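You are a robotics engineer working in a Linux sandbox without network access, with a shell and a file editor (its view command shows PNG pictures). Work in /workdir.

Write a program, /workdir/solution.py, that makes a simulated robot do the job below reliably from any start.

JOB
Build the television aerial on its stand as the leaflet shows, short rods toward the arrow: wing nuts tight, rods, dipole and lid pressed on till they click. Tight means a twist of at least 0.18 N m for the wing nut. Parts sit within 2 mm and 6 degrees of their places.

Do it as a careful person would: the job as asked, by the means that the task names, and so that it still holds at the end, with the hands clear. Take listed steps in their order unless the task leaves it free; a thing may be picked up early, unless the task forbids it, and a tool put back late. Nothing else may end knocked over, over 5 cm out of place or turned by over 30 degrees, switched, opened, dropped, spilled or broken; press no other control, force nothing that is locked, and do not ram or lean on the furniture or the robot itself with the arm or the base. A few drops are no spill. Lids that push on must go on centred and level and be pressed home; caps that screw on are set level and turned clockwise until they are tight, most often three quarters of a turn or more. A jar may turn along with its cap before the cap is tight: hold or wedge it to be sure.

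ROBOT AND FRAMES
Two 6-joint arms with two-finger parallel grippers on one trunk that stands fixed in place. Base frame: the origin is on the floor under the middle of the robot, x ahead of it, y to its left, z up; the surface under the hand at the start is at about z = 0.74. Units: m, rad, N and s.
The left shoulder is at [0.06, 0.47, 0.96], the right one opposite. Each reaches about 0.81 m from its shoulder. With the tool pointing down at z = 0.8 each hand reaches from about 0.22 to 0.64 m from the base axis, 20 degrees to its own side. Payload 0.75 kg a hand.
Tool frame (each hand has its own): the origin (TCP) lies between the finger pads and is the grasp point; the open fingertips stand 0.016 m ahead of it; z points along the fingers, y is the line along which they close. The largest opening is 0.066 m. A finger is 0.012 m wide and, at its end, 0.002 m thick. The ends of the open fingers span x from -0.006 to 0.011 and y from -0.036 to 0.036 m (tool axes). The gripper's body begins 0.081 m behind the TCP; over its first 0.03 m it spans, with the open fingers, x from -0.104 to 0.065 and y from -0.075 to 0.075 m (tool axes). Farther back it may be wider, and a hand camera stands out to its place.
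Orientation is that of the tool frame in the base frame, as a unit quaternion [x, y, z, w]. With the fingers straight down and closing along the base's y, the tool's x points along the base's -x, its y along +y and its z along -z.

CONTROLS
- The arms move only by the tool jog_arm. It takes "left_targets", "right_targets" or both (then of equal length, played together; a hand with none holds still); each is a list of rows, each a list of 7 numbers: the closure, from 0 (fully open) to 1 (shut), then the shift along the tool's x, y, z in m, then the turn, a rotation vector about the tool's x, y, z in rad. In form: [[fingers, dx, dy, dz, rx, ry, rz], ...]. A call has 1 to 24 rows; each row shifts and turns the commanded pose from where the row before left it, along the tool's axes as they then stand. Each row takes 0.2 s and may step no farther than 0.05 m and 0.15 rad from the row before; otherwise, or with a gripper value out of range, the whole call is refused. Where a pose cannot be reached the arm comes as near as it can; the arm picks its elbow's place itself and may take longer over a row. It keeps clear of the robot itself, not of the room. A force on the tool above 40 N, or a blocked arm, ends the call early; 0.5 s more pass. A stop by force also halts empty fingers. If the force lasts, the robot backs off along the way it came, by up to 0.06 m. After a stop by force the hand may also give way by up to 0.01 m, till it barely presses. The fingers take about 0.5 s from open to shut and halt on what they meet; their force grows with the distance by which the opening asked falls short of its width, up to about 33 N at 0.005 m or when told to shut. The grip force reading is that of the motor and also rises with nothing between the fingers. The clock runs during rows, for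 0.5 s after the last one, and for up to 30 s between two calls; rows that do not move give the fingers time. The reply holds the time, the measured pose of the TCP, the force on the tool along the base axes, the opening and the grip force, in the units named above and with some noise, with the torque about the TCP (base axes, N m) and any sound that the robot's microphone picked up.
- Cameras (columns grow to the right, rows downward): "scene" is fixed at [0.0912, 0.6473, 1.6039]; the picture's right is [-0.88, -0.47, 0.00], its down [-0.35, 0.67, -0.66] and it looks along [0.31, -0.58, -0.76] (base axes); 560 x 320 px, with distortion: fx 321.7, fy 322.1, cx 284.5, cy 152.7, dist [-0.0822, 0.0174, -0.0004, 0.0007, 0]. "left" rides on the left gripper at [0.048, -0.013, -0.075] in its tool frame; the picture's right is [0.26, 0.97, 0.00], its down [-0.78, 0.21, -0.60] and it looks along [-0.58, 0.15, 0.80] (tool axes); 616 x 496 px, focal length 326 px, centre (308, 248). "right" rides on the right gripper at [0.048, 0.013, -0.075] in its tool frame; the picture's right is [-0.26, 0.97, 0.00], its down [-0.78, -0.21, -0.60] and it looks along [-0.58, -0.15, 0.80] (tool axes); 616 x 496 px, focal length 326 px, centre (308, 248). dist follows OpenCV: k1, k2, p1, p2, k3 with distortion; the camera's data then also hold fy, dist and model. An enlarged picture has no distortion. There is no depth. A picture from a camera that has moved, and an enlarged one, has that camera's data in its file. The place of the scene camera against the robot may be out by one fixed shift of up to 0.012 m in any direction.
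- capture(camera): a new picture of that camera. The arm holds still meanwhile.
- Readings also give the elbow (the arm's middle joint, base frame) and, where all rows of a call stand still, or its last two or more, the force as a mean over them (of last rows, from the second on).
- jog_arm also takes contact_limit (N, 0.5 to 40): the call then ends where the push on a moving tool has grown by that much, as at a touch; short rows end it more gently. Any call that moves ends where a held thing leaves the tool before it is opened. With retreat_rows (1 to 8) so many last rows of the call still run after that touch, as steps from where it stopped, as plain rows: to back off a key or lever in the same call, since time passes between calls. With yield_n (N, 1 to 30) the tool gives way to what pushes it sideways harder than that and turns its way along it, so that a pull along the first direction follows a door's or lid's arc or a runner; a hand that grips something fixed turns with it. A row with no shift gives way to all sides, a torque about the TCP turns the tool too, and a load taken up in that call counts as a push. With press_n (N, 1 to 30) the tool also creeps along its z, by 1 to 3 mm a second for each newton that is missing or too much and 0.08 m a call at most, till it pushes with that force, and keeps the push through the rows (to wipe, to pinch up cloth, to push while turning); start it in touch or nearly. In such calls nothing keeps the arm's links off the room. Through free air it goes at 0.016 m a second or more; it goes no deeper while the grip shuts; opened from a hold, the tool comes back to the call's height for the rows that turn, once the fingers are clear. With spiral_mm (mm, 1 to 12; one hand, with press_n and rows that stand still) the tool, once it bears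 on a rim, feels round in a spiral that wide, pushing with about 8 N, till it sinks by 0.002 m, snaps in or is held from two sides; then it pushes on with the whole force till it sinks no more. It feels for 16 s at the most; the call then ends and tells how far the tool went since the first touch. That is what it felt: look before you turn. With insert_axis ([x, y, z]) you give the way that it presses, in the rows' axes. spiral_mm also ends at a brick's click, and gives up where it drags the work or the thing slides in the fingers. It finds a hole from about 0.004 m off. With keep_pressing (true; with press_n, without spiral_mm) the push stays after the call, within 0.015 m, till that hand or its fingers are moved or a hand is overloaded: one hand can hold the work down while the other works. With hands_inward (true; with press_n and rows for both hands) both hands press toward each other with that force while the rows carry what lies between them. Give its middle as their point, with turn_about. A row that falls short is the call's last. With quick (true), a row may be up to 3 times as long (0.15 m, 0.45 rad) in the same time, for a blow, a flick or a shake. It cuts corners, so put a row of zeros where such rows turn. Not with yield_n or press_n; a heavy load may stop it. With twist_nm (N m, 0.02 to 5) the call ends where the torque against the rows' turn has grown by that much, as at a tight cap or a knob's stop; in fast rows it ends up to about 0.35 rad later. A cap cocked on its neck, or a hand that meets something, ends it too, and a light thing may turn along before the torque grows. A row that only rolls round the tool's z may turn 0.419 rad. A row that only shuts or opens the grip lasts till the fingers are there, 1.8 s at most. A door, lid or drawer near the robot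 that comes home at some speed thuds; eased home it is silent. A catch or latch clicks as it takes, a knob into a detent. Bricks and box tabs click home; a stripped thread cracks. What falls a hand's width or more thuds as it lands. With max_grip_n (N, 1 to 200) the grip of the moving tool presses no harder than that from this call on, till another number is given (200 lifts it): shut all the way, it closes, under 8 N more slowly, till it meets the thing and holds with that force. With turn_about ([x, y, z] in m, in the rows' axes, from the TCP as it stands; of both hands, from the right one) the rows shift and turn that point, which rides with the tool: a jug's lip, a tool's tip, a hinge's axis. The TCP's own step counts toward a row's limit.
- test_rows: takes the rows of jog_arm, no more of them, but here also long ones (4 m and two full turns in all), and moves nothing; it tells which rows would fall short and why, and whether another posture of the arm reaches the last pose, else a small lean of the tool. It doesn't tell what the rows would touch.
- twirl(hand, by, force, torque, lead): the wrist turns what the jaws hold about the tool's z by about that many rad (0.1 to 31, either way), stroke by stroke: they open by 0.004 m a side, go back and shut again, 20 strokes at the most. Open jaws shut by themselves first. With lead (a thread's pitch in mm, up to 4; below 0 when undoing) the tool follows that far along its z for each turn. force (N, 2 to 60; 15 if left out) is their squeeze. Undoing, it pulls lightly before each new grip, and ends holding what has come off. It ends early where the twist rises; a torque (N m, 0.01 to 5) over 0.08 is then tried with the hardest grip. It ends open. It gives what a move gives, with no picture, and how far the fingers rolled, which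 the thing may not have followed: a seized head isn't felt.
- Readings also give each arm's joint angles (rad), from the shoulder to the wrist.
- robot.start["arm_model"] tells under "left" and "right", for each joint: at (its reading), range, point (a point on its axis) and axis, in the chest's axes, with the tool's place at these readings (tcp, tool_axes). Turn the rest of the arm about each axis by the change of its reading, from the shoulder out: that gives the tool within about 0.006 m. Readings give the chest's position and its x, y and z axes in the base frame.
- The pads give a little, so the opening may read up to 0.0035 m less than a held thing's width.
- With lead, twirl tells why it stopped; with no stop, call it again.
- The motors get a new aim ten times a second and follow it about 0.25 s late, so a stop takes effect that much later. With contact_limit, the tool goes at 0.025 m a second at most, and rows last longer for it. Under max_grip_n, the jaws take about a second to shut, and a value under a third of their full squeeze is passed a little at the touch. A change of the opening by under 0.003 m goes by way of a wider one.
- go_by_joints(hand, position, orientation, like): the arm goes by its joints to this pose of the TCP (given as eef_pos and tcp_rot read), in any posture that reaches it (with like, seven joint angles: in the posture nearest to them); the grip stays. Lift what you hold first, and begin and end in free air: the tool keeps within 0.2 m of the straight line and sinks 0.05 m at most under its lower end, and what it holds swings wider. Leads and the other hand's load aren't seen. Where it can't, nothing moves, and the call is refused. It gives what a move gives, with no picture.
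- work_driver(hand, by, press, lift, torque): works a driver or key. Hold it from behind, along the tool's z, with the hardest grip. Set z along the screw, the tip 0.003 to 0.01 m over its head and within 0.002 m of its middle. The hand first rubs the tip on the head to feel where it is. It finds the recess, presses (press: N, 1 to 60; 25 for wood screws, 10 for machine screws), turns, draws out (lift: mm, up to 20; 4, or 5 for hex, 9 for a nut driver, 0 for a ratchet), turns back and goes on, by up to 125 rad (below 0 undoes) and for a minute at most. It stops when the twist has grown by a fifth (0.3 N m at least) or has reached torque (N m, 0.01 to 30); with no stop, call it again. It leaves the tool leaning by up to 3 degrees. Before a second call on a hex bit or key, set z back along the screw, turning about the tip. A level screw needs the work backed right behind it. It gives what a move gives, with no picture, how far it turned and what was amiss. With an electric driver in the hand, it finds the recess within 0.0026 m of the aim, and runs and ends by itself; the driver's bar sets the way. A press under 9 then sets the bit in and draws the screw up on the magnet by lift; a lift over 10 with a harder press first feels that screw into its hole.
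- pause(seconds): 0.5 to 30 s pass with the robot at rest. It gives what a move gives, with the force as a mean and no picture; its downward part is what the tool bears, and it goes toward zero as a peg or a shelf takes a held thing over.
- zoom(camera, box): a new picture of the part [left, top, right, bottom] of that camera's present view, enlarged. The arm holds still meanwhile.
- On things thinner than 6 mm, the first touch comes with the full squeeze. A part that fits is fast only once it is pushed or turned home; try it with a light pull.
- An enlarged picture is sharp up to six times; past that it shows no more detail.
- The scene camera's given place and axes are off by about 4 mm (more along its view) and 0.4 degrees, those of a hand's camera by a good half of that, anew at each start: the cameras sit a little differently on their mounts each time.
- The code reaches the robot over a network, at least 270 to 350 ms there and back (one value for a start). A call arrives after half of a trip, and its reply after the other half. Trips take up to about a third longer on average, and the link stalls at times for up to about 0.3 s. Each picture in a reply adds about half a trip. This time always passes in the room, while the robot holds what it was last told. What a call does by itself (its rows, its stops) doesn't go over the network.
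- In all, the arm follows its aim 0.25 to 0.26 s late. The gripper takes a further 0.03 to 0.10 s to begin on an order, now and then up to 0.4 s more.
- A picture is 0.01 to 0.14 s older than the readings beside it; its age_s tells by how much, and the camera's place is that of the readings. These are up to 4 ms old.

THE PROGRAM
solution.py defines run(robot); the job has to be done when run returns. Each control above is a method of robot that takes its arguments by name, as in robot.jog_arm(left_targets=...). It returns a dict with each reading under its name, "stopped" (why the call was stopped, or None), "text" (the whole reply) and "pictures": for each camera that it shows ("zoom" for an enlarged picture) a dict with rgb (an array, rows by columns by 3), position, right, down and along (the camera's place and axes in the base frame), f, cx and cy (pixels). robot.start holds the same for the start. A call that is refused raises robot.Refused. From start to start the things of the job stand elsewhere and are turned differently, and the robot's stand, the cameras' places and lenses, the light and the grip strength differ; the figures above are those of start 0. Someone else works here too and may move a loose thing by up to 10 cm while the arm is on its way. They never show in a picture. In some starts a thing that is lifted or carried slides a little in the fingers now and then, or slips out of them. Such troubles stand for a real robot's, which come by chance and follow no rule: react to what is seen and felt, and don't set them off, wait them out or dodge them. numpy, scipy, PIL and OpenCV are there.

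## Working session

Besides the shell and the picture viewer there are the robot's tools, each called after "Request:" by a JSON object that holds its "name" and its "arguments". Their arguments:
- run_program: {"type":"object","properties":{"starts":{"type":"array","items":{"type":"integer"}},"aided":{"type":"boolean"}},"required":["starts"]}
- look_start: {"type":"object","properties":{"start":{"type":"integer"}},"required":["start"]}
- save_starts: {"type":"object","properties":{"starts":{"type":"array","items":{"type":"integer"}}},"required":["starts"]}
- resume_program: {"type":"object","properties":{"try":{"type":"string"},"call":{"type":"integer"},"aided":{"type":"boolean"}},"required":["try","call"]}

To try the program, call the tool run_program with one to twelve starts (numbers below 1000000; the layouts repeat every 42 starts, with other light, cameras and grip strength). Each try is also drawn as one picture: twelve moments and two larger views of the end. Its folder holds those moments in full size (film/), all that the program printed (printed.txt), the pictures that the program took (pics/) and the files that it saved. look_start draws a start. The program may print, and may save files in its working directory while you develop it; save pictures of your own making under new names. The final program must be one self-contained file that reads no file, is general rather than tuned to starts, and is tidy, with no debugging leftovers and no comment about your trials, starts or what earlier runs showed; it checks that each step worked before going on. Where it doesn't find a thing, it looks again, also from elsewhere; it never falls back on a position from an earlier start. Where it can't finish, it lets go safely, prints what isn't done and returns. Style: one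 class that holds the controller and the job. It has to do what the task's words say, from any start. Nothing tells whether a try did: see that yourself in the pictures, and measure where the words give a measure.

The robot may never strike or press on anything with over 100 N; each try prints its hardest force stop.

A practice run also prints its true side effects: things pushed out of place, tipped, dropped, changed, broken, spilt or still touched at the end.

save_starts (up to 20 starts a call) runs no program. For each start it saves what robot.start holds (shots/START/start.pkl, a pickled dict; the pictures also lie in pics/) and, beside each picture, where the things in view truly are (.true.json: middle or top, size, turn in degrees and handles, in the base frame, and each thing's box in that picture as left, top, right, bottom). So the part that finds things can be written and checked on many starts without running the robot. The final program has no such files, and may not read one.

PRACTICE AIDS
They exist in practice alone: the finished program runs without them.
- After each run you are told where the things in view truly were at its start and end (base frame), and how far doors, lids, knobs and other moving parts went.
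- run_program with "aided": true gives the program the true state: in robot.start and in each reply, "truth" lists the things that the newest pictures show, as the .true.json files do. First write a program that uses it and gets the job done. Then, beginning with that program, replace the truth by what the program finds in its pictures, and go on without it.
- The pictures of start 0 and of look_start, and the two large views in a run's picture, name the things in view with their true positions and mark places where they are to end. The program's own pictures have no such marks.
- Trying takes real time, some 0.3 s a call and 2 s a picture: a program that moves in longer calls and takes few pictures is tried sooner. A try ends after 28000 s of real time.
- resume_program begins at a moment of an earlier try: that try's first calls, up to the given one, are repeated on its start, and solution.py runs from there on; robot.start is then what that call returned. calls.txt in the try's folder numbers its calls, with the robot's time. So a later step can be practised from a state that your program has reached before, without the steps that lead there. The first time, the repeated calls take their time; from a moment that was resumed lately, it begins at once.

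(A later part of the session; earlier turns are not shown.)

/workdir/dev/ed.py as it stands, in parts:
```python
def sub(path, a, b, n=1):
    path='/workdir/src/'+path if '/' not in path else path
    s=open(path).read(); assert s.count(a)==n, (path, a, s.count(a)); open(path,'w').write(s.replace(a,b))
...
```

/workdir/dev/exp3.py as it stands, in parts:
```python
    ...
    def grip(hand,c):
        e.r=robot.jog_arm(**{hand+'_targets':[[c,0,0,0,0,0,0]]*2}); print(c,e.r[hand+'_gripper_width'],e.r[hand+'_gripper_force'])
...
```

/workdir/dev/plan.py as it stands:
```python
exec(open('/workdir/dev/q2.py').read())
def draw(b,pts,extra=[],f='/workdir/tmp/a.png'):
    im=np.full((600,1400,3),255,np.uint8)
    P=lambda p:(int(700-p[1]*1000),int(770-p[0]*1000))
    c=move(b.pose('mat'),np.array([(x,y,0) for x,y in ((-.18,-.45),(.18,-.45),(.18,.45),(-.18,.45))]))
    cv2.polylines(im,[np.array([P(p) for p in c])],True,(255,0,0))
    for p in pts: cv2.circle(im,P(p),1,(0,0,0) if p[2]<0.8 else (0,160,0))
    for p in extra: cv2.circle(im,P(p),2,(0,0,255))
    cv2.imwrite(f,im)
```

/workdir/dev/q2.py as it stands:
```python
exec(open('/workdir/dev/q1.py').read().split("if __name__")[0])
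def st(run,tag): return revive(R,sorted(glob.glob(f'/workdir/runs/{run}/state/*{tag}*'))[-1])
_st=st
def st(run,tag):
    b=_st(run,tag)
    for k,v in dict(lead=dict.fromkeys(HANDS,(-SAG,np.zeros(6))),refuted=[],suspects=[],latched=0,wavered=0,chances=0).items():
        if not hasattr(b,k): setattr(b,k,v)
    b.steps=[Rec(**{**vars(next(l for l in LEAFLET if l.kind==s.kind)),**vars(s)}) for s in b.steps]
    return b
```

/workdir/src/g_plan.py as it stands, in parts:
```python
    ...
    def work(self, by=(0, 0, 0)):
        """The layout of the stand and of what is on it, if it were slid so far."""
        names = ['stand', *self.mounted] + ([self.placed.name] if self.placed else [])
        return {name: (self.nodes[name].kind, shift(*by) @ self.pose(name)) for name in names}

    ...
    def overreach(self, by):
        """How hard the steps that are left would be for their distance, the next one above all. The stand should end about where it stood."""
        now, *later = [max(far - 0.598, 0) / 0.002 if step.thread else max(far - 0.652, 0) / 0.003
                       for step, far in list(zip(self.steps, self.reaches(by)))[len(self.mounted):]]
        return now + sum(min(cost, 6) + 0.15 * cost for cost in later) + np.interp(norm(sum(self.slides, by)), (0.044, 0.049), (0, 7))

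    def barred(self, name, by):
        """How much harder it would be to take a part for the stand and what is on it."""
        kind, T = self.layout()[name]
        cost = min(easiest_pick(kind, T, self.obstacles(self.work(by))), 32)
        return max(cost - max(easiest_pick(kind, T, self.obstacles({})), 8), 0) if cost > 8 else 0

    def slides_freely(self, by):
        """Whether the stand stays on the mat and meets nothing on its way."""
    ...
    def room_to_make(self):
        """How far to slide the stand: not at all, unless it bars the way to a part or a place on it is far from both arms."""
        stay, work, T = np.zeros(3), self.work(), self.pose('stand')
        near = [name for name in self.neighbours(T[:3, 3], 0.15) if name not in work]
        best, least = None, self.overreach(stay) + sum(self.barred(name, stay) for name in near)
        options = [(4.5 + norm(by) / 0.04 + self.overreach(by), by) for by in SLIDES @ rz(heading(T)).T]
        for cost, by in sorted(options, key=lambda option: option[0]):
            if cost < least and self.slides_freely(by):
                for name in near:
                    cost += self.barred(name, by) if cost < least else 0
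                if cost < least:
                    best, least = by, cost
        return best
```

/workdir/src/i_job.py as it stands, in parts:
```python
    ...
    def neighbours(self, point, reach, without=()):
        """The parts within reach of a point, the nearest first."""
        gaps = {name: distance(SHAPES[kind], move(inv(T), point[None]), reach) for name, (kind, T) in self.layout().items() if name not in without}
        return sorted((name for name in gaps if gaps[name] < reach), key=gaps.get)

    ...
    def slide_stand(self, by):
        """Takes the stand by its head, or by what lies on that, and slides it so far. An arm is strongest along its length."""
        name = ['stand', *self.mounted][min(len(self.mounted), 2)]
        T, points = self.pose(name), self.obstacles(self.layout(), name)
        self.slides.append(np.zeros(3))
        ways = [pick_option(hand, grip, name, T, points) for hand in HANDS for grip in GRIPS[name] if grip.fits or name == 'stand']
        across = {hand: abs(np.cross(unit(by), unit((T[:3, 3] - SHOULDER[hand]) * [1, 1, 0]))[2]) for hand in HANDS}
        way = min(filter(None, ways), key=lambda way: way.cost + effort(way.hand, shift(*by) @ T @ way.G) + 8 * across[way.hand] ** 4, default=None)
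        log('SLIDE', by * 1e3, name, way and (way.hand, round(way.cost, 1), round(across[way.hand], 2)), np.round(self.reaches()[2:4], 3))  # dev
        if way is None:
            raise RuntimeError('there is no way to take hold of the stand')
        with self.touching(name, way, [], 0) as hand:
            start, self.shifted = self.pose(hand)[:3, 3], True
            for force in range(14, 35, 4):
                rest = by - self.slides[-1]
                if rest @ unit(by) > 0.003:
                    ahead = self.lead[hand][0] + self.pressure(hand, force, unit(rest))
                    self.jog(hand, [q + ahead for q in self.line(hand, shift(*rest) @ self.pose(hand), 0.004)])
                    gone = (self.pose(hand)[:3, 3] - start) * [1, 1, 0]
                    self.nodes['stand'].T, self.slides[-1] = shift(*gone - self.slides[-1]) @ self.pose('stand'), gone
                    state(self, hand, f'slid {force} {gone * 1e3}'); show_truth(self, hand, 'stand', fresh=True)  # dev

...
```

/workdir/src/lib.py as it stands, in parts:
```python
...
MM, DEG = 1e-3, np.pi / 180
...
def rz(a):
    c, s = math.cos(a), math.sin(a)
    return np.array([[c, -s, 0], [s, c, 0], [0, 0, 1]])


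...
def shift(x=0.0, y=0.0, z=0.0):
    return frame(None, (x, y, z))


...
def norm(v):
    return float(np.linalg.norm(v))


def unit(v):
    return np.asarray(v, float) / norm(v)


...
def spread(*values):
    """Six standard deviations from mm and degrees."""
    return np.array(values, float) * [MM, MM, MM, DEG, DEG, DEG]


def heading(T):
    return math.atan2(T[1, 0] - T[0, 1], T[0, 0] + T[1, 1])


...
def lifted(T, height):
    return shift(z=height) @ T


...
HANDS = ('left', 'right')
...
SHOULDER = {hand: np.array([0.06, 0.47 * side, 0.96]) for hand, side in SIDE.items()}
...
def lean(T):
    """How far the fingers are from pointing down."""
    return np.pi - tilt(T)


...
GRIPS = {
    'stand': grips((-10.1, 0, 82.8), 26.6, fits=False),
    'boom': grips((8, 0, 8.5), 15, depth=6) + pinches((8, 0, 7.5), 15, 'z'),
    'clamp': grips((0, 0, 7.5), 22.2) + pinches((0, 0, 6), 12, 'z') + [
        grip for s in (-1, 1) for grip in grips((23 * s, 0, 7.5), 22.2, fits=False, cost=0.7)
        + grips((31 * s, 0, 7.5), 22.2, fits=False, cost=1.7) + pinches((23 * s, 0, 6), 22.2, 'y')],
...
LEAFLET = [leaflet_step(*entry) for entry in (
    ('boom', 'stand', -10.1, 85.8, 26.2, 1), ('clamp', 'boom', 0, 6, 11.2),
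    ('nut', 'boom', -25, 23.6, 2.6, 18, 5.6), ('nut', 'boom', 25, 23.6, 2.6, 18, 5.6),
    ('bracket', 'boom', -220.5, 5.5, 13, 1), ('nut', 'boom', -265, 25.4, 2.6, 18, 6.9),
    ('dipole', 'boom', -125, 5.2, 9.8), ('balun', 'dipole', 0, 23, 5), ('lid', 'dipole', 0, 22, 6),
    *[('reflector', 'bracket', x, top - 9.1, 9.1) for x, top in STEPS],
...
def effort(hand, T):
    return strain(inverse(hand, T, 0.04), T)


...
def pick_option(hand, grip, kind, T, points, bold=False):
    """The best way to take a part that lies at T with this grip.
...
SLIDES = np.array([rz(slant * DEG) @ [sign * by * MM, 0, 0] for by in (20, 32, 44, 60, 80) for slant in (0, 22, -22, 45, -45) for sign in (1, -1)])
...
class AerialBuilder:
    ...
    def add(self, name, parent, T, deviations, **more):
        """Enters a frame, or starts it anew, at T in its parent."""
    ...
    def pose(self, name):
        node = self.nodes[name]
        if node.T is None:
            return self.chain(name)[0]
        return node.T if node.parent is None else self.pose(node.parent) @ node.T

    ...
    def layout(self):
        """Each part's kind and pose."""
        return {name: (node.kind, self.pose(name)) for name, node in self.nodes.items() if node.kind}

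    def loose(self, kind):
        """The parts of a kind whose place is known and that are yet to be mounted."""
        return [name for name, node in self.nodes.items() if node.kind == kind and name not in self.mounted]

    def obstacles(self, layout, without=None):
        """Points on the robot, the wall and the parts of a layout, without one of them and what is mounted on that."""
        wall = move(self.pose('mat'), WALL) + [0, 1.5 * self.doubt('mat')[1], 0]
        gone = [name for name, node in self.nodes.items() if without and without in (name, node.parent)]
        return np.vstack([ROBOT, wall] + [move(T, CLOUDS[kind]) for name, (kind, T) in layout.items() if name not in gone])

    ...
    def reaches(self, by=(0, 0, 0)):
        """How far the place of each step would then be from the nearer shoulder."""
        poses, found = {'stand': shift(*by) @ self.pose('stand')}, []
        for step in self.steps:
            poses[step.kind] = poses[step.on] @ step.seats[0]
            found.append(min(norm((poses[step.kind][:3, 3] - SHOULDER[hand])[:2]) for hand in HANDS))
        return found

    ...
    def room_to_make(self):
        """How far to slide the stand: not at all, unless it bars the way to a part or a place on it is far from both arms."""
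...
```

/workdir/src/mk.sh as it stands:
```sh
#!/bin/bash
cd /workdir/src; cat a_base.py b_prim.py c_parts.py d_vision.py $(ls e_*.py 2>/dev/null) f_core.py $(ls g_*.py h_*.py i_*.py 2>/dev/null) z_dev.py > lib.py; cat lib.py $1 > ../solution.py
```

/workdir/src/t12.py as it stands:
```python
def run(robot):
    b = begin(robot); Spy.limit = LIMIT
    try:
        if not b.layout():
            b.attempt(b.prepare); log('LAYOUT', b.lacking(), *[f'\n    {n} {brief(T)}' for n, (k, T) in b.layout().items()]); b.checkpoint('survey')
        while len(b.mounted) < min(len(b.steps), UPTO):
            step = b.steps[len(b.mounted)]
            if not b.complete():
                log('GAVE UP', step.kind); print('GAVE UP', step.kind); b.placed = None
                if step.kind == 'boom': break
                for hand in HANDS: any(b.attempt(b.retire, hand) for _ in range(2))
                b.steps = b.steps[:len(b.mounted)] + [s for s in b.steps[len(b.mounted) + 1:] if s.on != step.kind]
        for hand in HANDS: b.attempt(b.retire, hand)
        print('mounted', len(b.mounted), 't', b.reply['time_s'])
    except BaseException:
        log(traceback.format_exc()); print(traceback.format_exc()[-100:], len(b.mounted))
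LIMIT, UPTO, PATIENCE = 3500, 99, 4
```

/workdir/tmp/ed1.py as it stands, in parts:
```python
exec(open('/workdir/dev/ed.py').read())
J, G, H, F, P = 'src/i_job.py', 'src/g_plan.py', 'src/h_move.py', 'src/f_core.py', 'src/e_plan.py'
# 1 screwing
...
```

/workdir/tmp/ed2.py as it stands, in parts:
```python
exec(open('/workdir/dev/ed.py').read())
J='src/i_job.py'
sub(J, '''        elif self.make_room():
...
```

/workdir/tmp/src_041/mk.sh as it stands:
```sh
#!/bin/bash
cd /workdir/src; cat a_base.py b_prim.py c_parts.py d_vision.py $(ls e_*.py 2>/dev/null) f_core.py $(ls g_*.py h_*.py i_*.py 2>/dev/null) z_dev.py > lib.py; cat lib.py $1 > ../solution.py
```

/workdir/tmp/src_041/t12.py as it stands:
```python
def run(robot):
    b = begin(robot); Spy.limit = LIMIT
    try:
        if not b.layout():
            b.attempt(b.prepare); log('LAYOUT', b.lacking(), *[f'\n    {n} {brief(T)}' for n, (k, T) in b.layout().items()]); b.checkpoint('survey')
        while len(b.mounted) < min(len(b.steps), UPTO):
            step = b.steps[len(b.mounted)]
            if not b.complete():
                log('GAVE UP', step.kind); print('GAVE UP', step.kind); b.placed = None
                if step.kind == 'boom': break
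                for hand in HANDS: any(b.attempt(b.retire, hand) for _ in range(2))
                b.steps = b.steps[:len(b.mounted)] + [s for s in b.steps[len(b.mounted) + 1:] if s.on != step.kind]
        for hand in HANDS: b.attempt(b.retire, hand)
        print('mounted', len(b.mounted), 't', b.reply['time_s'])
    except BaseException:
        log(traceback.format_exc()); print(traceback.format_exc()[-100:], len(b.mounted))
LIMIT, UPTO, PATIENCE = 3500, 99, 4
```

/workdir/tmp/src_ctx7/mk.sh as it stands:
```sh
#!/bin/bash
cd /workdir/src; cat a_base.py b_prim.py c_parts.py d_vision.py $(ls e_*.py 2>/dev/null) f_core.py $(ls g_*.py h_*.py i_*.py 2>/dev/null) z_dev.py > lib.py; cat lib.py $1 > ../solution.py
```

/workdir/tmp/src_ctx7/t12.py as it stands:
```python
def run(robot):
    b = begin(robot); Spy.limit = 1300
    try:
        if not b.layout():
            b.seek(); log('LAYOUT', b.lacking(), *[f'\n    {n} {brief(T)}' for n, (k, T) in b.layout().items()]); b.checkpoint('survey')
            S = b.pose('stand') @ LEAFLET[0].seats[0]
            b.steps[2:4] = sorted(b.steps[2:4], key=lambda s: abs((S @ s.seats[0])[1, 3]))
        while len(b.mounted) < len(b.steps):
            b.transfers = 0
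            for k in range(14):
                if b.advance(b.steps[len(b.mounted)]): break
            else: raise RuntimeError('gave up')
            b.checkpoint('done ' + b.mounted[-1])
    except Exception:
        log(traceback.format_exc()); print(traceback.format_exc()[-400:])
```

```bash
cd /workdir/tmp; cat > t_slide2.py <<'E'
exec(open('/workdir/dev/plan.py').read())
import sys,time
def way_for(b,by):
    name = ['stand', *b.mounted][min(len(b.mounted), 2)]
    T, points = b.pose(name), b.obstacles(b.layout(), name)
    ways = [pick_option(hand, grip, name, T, points) for hand in HANDS for grip in GRIPS[name] if grip.fits or name == 'stand']
    across = {hand: abs(np.cross(unit(by), unit((T[:3, 3] - SHOULDER[hand]) * [1, 1, 0]))[2]) for hand in HANDS}
    way = min(filter(None, ways), key=lambda way: way.cost + effort(way.hand, shift(*by) @ T @ way.G) + 8 * across[way.hand] ** 4, default=None)
    return way and (name,way.hand,round(way.cost,1),round(across[way.hand],2),round(lean(T@way.G)/DEG))
def sim(run):
    b=st(run,'survey'); b.slides=[]; b.swept=0; b.steps=list(LEAFLET); out=[]; t=time.time()
    def room():
        by=b.room_to_make()
        if by is not None:
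            out.append(f'   at {len(b.mounted)}: {(by*1e3).round()[:2]} {np.round(b.reaches(by)[2:4],3).tolist()} {max(b.reaches(by)[4:]):.3f} {way_for(b,by)}')
            b.slides.append(by); b.nodes['stand'].T=shift(*by)@b.pose('stand')
        return by is not None
    r0=np.round(b.reaches()[2:4],3).tolist()
    room()
    first, second = (far if far > 0.608 else -far for far in b.reaches()[2:4])
    if second < first: b.steps[2:4] = b.steps[3], b.steps[2]
    for s in b.steps:
        while len(b.slides)<8 and room(): pass
        n=b.loose(s.kind)
        if not n: break
        b.add(n[0],s.on,lifted(s.seats[0],-s.thread),spread(1,1,1,1,1,1)); b.mounted.append(n[0])
    print(run,r0,'total',(sum(b.slides,np.zeros(3))*1e3).round(),round(time.time()-t),'s\n'+'\n'.join(out),flush=True)
for k in sys.argv[1:]: sim(k if '_' in k else '041_start'+k)
E
(python3 t_slide2.py 23 24 25 26 27 28 &  python3 t_slide2.py 29 30 31 32 33 10; wait) | grep -v '^$'
```

```text
041_start23 [0.61, 0.639] total [-31.  31.   0.] 3 s
   at 0: [-31.  31.] [0.566, 0.602] 0.608 ('stand', 'left', np.float64(1.0), np.float64(0.02), 24)
041_start24 [0.595, 0.629] total [-23.  23.   0.] 3 s
   at 0: [-23.  23.] [0.564, 0.597] 0.629 ('stand', 'left', np.float64(0.6), np.float64(0.04), 24)
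041_start25 [0.588, 0.621] total [-23.  23.   0.] 3 s
   at 0: [-23.  23.] [0.556, 0.589] 0.621 ('stand', 'left', np.float64(0.7), np.float64(0.05), 16)
041_start26 [0.578, 0.611] total [-0. 20.  0.] 25 s
   at 0: [-0. 20.] [0.566, 0.598] 0.638 ('stand', 'left', np.float64(0.4), np.float64(0.74), 16)
041_start27 [0.581, 0.546] total [0. 0. 0.] 0 s
041_start28 [0.662, 0.658] total [ -31. -122.    0.] 3 s
   at 0: [-21. -39.] [0.655, 0.617] 0.647 ('stand', 'right', np.float64(2.3), np.float64(0.3), 40)
   at 2: [ -7. -60.] [0.573, 0.609] 0.649 ('clamp', 'right', np.float64(1.3), np.float64(0.65), 24)
   at 2: [ -5. -44.] [0.544, 0.578] 0.652 ('clamp', 'right', np.float64(0.3), np.float64(0.7), 16)
   at 17: [ 2. 20.] [0.557, 0.592] 0.663 ('clamp', 'right', np.float64(0.1), np.float64(0.73), 8)
041_start29 [0.642, 0.61] total [-35.  -7.   0.] 45 s
   at 0: [-22. -23.] [0.64, 0.607] 0.652 ('stand', 'left', np.float64(1.1), np.float64(0.99), 32)
   at 0: [  0. -44.] [0.636, 0.651] 0.622 ('stand', 'left', np.float64(0.9), np.float64(0.75), 32)
   at 1: [-0. 60.] [0.596, 0.629] 0.659 ('boom', 'left', np.float64(2.5), np.float64(0.71), 32)
   at 2: [-42. -43.] [0.594, 0.63] 0.603 ('clamp', 'left', np.float64(0.7), np.float64(1.0), 24)
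   at 3: [  0. -32.] [0.617, 0.611] 0.585 ('clamp', 'left', np.float64(0.9), np.float64(0.69), 32)
   at 6: [29. 74.] [0.587, 0.62] 0.651 ('clamp', 'left', np.float64(1.3), np.float64(0.89), 24)
041_start30 [0.51, 0.543] total [0. 0. 0.] 12 s
041_start31 [0.551, 0.586] total [0. 0. 0.] 3 s
041_start32 [0.615, 0.627] total [-41. -12.   0.] 0 s
   at 0: [-22. -38.] [0.611, 0.585] 0.589 ('stand', 'right', np.float64(2.5), np.float64(0.22), 40)
   at 0: [-19.  26.] [0.59, 0.596] 0.567 ('stand', 'left', np.float64(1.2), np.float64(0.04), 24)
041_start33 [0.625, 0.591] total [-21. -40.   0.] 6 s
   at 0: [  0. -44.] [0.595, 0.564] 0.636 ('stand', 'right', np.float64(0.6), np.float64(0.76), 24)
   at 1: [-8. 18.] [0.602, 0.57] 0.632 ('boom', 'right', np.float64(0.3), np.float64(0.96), 8)
   at 2: [-14. -14.] [0.582, 0.55] 0.617 ('clamp', 'right', np.float64(0.3), np.float64(0.08), 16)
041_start10 [0.597, 0.631] total [-16.  41.   0.] 4 s
   at 0: [-16.  41.] [0.558, 0.591] 0.622 ('stand', 'left', np.float64(0.7), np.float64(0.41), 24)
```

```bash
cd /workdir; cat > tmp/ed3.py <<'E'
exec(open('/workdir/dev/ed.py').read())
J,G,P='src/i_job.py','src/g_plan.py','src/e_plan.py'
open(P,'a').write('''

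def pull_cost(hand, point, by):
    """How hard it is for a hand to drag something at a point that way. An arm is weak across its length."""
    arm = (point - SHOULDER[hand]) * [1, 1, 0]
    return 40 * max(abs(np.cross(unit(by), unit(arm))[2]) - 0.7, 0) + (max(norm(arm) - 0.62, 0) / 0.03) ** 2
''')
sub(J, ''' and slides it so far. An arm is strongest along its length."""''', ''' and slides it so far."""''')
sub(J, '''        across = {hand: abs(np.cross(unit(by), unit((T[:3, 3] - SHOULDER[hand]) * [1, 1, 0]))[2]) for hand in HANDS}
        way = min(filter(None, ways), key=lambda way: way.cost + effort(way.hand, shift(*by) @ T @ way.G) + 8 * across[way.hand] ** 4, default=None)
''', '''        way = min(filter(None, ways), default=None,
                  key=lambda way: way.cost + effort(way.hand, shift(*by) @ T @ way.G) + pull_cost(way.hand, T[:3, 3], by))
''')
sub(J, "round(across[way.hand], 2))", "round(pull_cost(way.hand, T[:3, 3], by), 1))")
sub(G, '''        options = [(4.5 + norm(by) / 0.04 + self.overreach(by), by) for by in SLIDES @ rz(heading(T)).T]
''', '''        options = [(4.5 + norm(by) / 0.04 + min(pull_cost(hand, T[:3, 3], by) for hand in HANDS) + self.overreach(by), by)
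                   for by in SLIDES @ rz(heading(T)).T]
''')
E
python3 tmp/ed3.py; ./src/mk.sh t12.py; python3 dev/lint.py | tail -5; cd tmp; sed -i 's/8 \* across\[way.hand\] \*\* 4/pull_cost(way.hand,T[:3,3],by)/' t_slide2.py; (python3 t_slide2.py 26 28 32 &  python3 t_slide2.py 29 33 ; wait) | grep -v '^$'
```

```text
unused globals ['from_truth', 'json', 'sys']
double []
unknown attrs {'dump_views', 'checkpoint', 'trace_fit'} clash set() unused {'__init__', 'end', 'build'}
041_start26 [0.578, 0.611] total [-8. 18.  0.] 23 s
   at 0: [-8. 18.] [0.561, 0.593] 0.631 ('stand', 'left', np.float64(0.4), np.float64(0.44), 16)
041_start28 [0.662, 0.658] total [ -24. -124.    0.] 3 s
   at 0: [-21. -39.] [0.655, 0.617] 0.647 ('stand', 'right', np.float64(2.3), np.float64(0.3), 40)
   at 2: [ -7. -60.] [0.573, 0.609] 0.649 ('clamp', 'right', np.float64(1.3), np.float64(0.65), 24)
   at 2: [ -5. -44.] [0.544, 0.578] 0.652 ('clamp', 'right', np.float64(0.3), np.float64(0.7), 16)
   at 17: [10. 18.] [0.562, 0.596] 0.670 ('clamp', 'right', np.float64(0.1), np.float64(0.43), 8)
041_start32 [0.615, 0.627] total [-14.  22.   0.] 0 s
   at 0: [-22. -38.] [0.611, 0.585] 0.589 ('stand', 'right', np.float64(2.5), np.float64(0.22), 40)
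   at 3: [ 8. 59.] [0.633, 0.589] 0.609 ('clamp', 'left', np.float64(0.9), np.float64(0.73), 32)
041_start29 [0.642, 0.61] total [-74.  73.   0.] 49 s
   at 3: [-31.  31.] [0.566, 0.598] 0.643 ('clamp', 'left', np.float64(1.4), np.float64(0.1), 24)
   at 3: [-43.  42.] [0.507, 0.538] 0.608 ('clamp', 'left', np.float64(0.2), np.float64(0.11), 16)
   at 3: [ 43. -42.] [0.566, 0.598] 0.643 ('clamp', 'left', np.float64(0.2), np.float64(0.12), 16)
   at 3: [-43.  42.] [0.507, 0.538] 0.608 ('clamp', 'left', np.float64(0.2), np.float64(0.11), 16)
   at 3: [ 43. -42.] [0.566, 0.598] 0.643 ('clamp', 'left', np.float64(0.2), np.float64(0.12), 16)
   at 3: [-43.  42.] [0.507, 0.538] 0.608 ('clamp', 'left', np.float64(0.2), np.float64(0.11), 16)
   at 3: [ 43. -42.] [0.566, 0.598] 0.643 ('clamp', 'left', np.float64(0.2), np.float64(0.12), 16)
   at 3: [-43.  42.] [0.507, 0.538] 0.608 ('clamp', 'left', np.float64(0.2), np.float64(0.11), 16)
041_start33 [0.625, 0.591] total [ -7. -63.   0.] 16 s
   at 0: [  0. -44.] [0.595, 0.564] 0.636 ('stand', 'right', np.float64(0.6), np.float64(0.76), 24)
   at 1: [ -7. -19.] [0.578, 0.547] 0.644 ('boom', 'right', np.float64(0.3), np.float64(0.49), 8)
   at 1: [ 7. 19.] [0.595, 0.564] 0.636 ('boom', 'right', np.float64(0.1), np.float64(0.51), 8)
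   at 1: [ -7. -19.] [0.578, 0.547] 0.644 ('boom', 'right', np.float64(0.3), np.float64(0.49), 8)
   at 1: [ 7. 19.] [0.595, 0.564] 0.636 ('boom', 'right', np.float64(0.1), np.float64(0.51), 8)
   at 1: [ -7. -19.] [0.578, 0.547] 0.644 ('boom', 'right', np.float64(0.3), np.float64(0.49), 8)
   at 1: [ 7. 19.] [0.595, 0.564] 0.636 ('boom', 'right', np.float64(0.1), np.float64(0.51), 8)
   at 1: [ -7. -19.] [0.578, 0.547] 0.644 ('boom', 'right', np.float64(0.3), np.float64(0.49), 8)
```

```bash
cd /workdir; cat > tmp/ed4.py <<'E'
exec(open('/workdir/dev/ed.py').read())
G='src/g_plan.py'
s=open(G).read()
s=s[:s.index("        stay, work, T = np.zeros(3)")]+'''        stay, work, T = np.zeros(3), self.work(), self.pose('stand')
        near = {name: self.barred(name, stay) for name in self.neighbours(T[:3, 3], 0.15, work)}
        best, least = None, self.overreach(stay) + sum(near.values())
        options = [(4.5 + norm(by) / 0.04 + min(pull_cost(hand, T[:3, 3], by) for hand in HANDS) + self.overreach(by), by)
                   for by in SLIDES @ rz(heading(T)).T]
        for cost, by in sorted(options, key=lambda option: option[0]):
            if cost < least and self.slides_freely(by):
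                for name in sorted(near, key=near.get)[::-1] + self.neighbours(T[:3, 3] + by, 0.15, [*work, *near]):
                    if cost < least:
                        cost += max(self.barred(name, by) - (0 if name in near else self.barred(name, stay)), 0)
                if cost < least:
                    best, least = by, cost
        return best
'''
open(G,'w').write(s)
E
python3 tmp/ed4.py; ./src/mk.sh t12.py; cd tmp; python3 - <<'E'
s=open('t_slide2.py').read()
s=s.replace("        b.add(n[0]","        n=sorted(n,key=lambda x:b.barred(x,np.zeros(3))); c=b.barred(n[0],np.zeros(3))\n        if c>2: out.append(f'   barred {n[0]} {c:.0f}')\n        b.add(n[0]")
open('t_slide2.py','w').write(s)
E
(python3 t_slide2.py 33 &  python3 t_slide2.py 29 ; wait) | grep -v '^$'
```

```text
041_start33 [0.625, 0.591] total [  0. -44.   0.] 26 s
   at 0: [  0. -44.] [0.595, 0.564] 0.636 ('stand', 'right', np.float64(0.6), np.float64(0.76), 24)
   at 1: [ -7. -19.] [0.578, 0.547] 0.644 ('boom', 'right', np.float64(0.3), np.float64(0.49), 8)
   barred nut 2 5
   at 6: [ 7. 19.] [0.595, 0.564] 0.636 ('clamp', 'right', np.float64(0.2), np.float64(0.51), 16)
041_start29 [0.642, 0.61] total [-31.  31.   0.] 51 s
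   at 3: [-31.  31.] [0.566, 0.598] 0.643 ('clamp', 'left', np.float64(1.4), np.float64(0.1), 24)
   at 3: [-43.  42.] [0.507, 0.538] 0.608 ('clamp', 'left', np.float64(0.2), np.float64(0.11), 16)
   at 6: [ 43. -42.] [0.566, 0.598] 0.643 ('clamp', 'left', np.float64(0.2), np.float64(0.12), 16)
```

```bash
cd /workdir; sed -i 's/^LIMIT, UPTO, PATIENCE = .*/LIMIT, UPTO, PATIENCE = 3400, 99, 6/' src/t12.py; ./src/mk.sh t12.py; python3 -c "import solution"; python3 dev/lint.py | tail -3
```

```text
unused globals ['from_truth', 'json', 'sys']
double []
unknown attrs {'checkpoint', 'trace_fit', 'dump_views'} clash set() unused {'__init__', 'build', 'end'}
```

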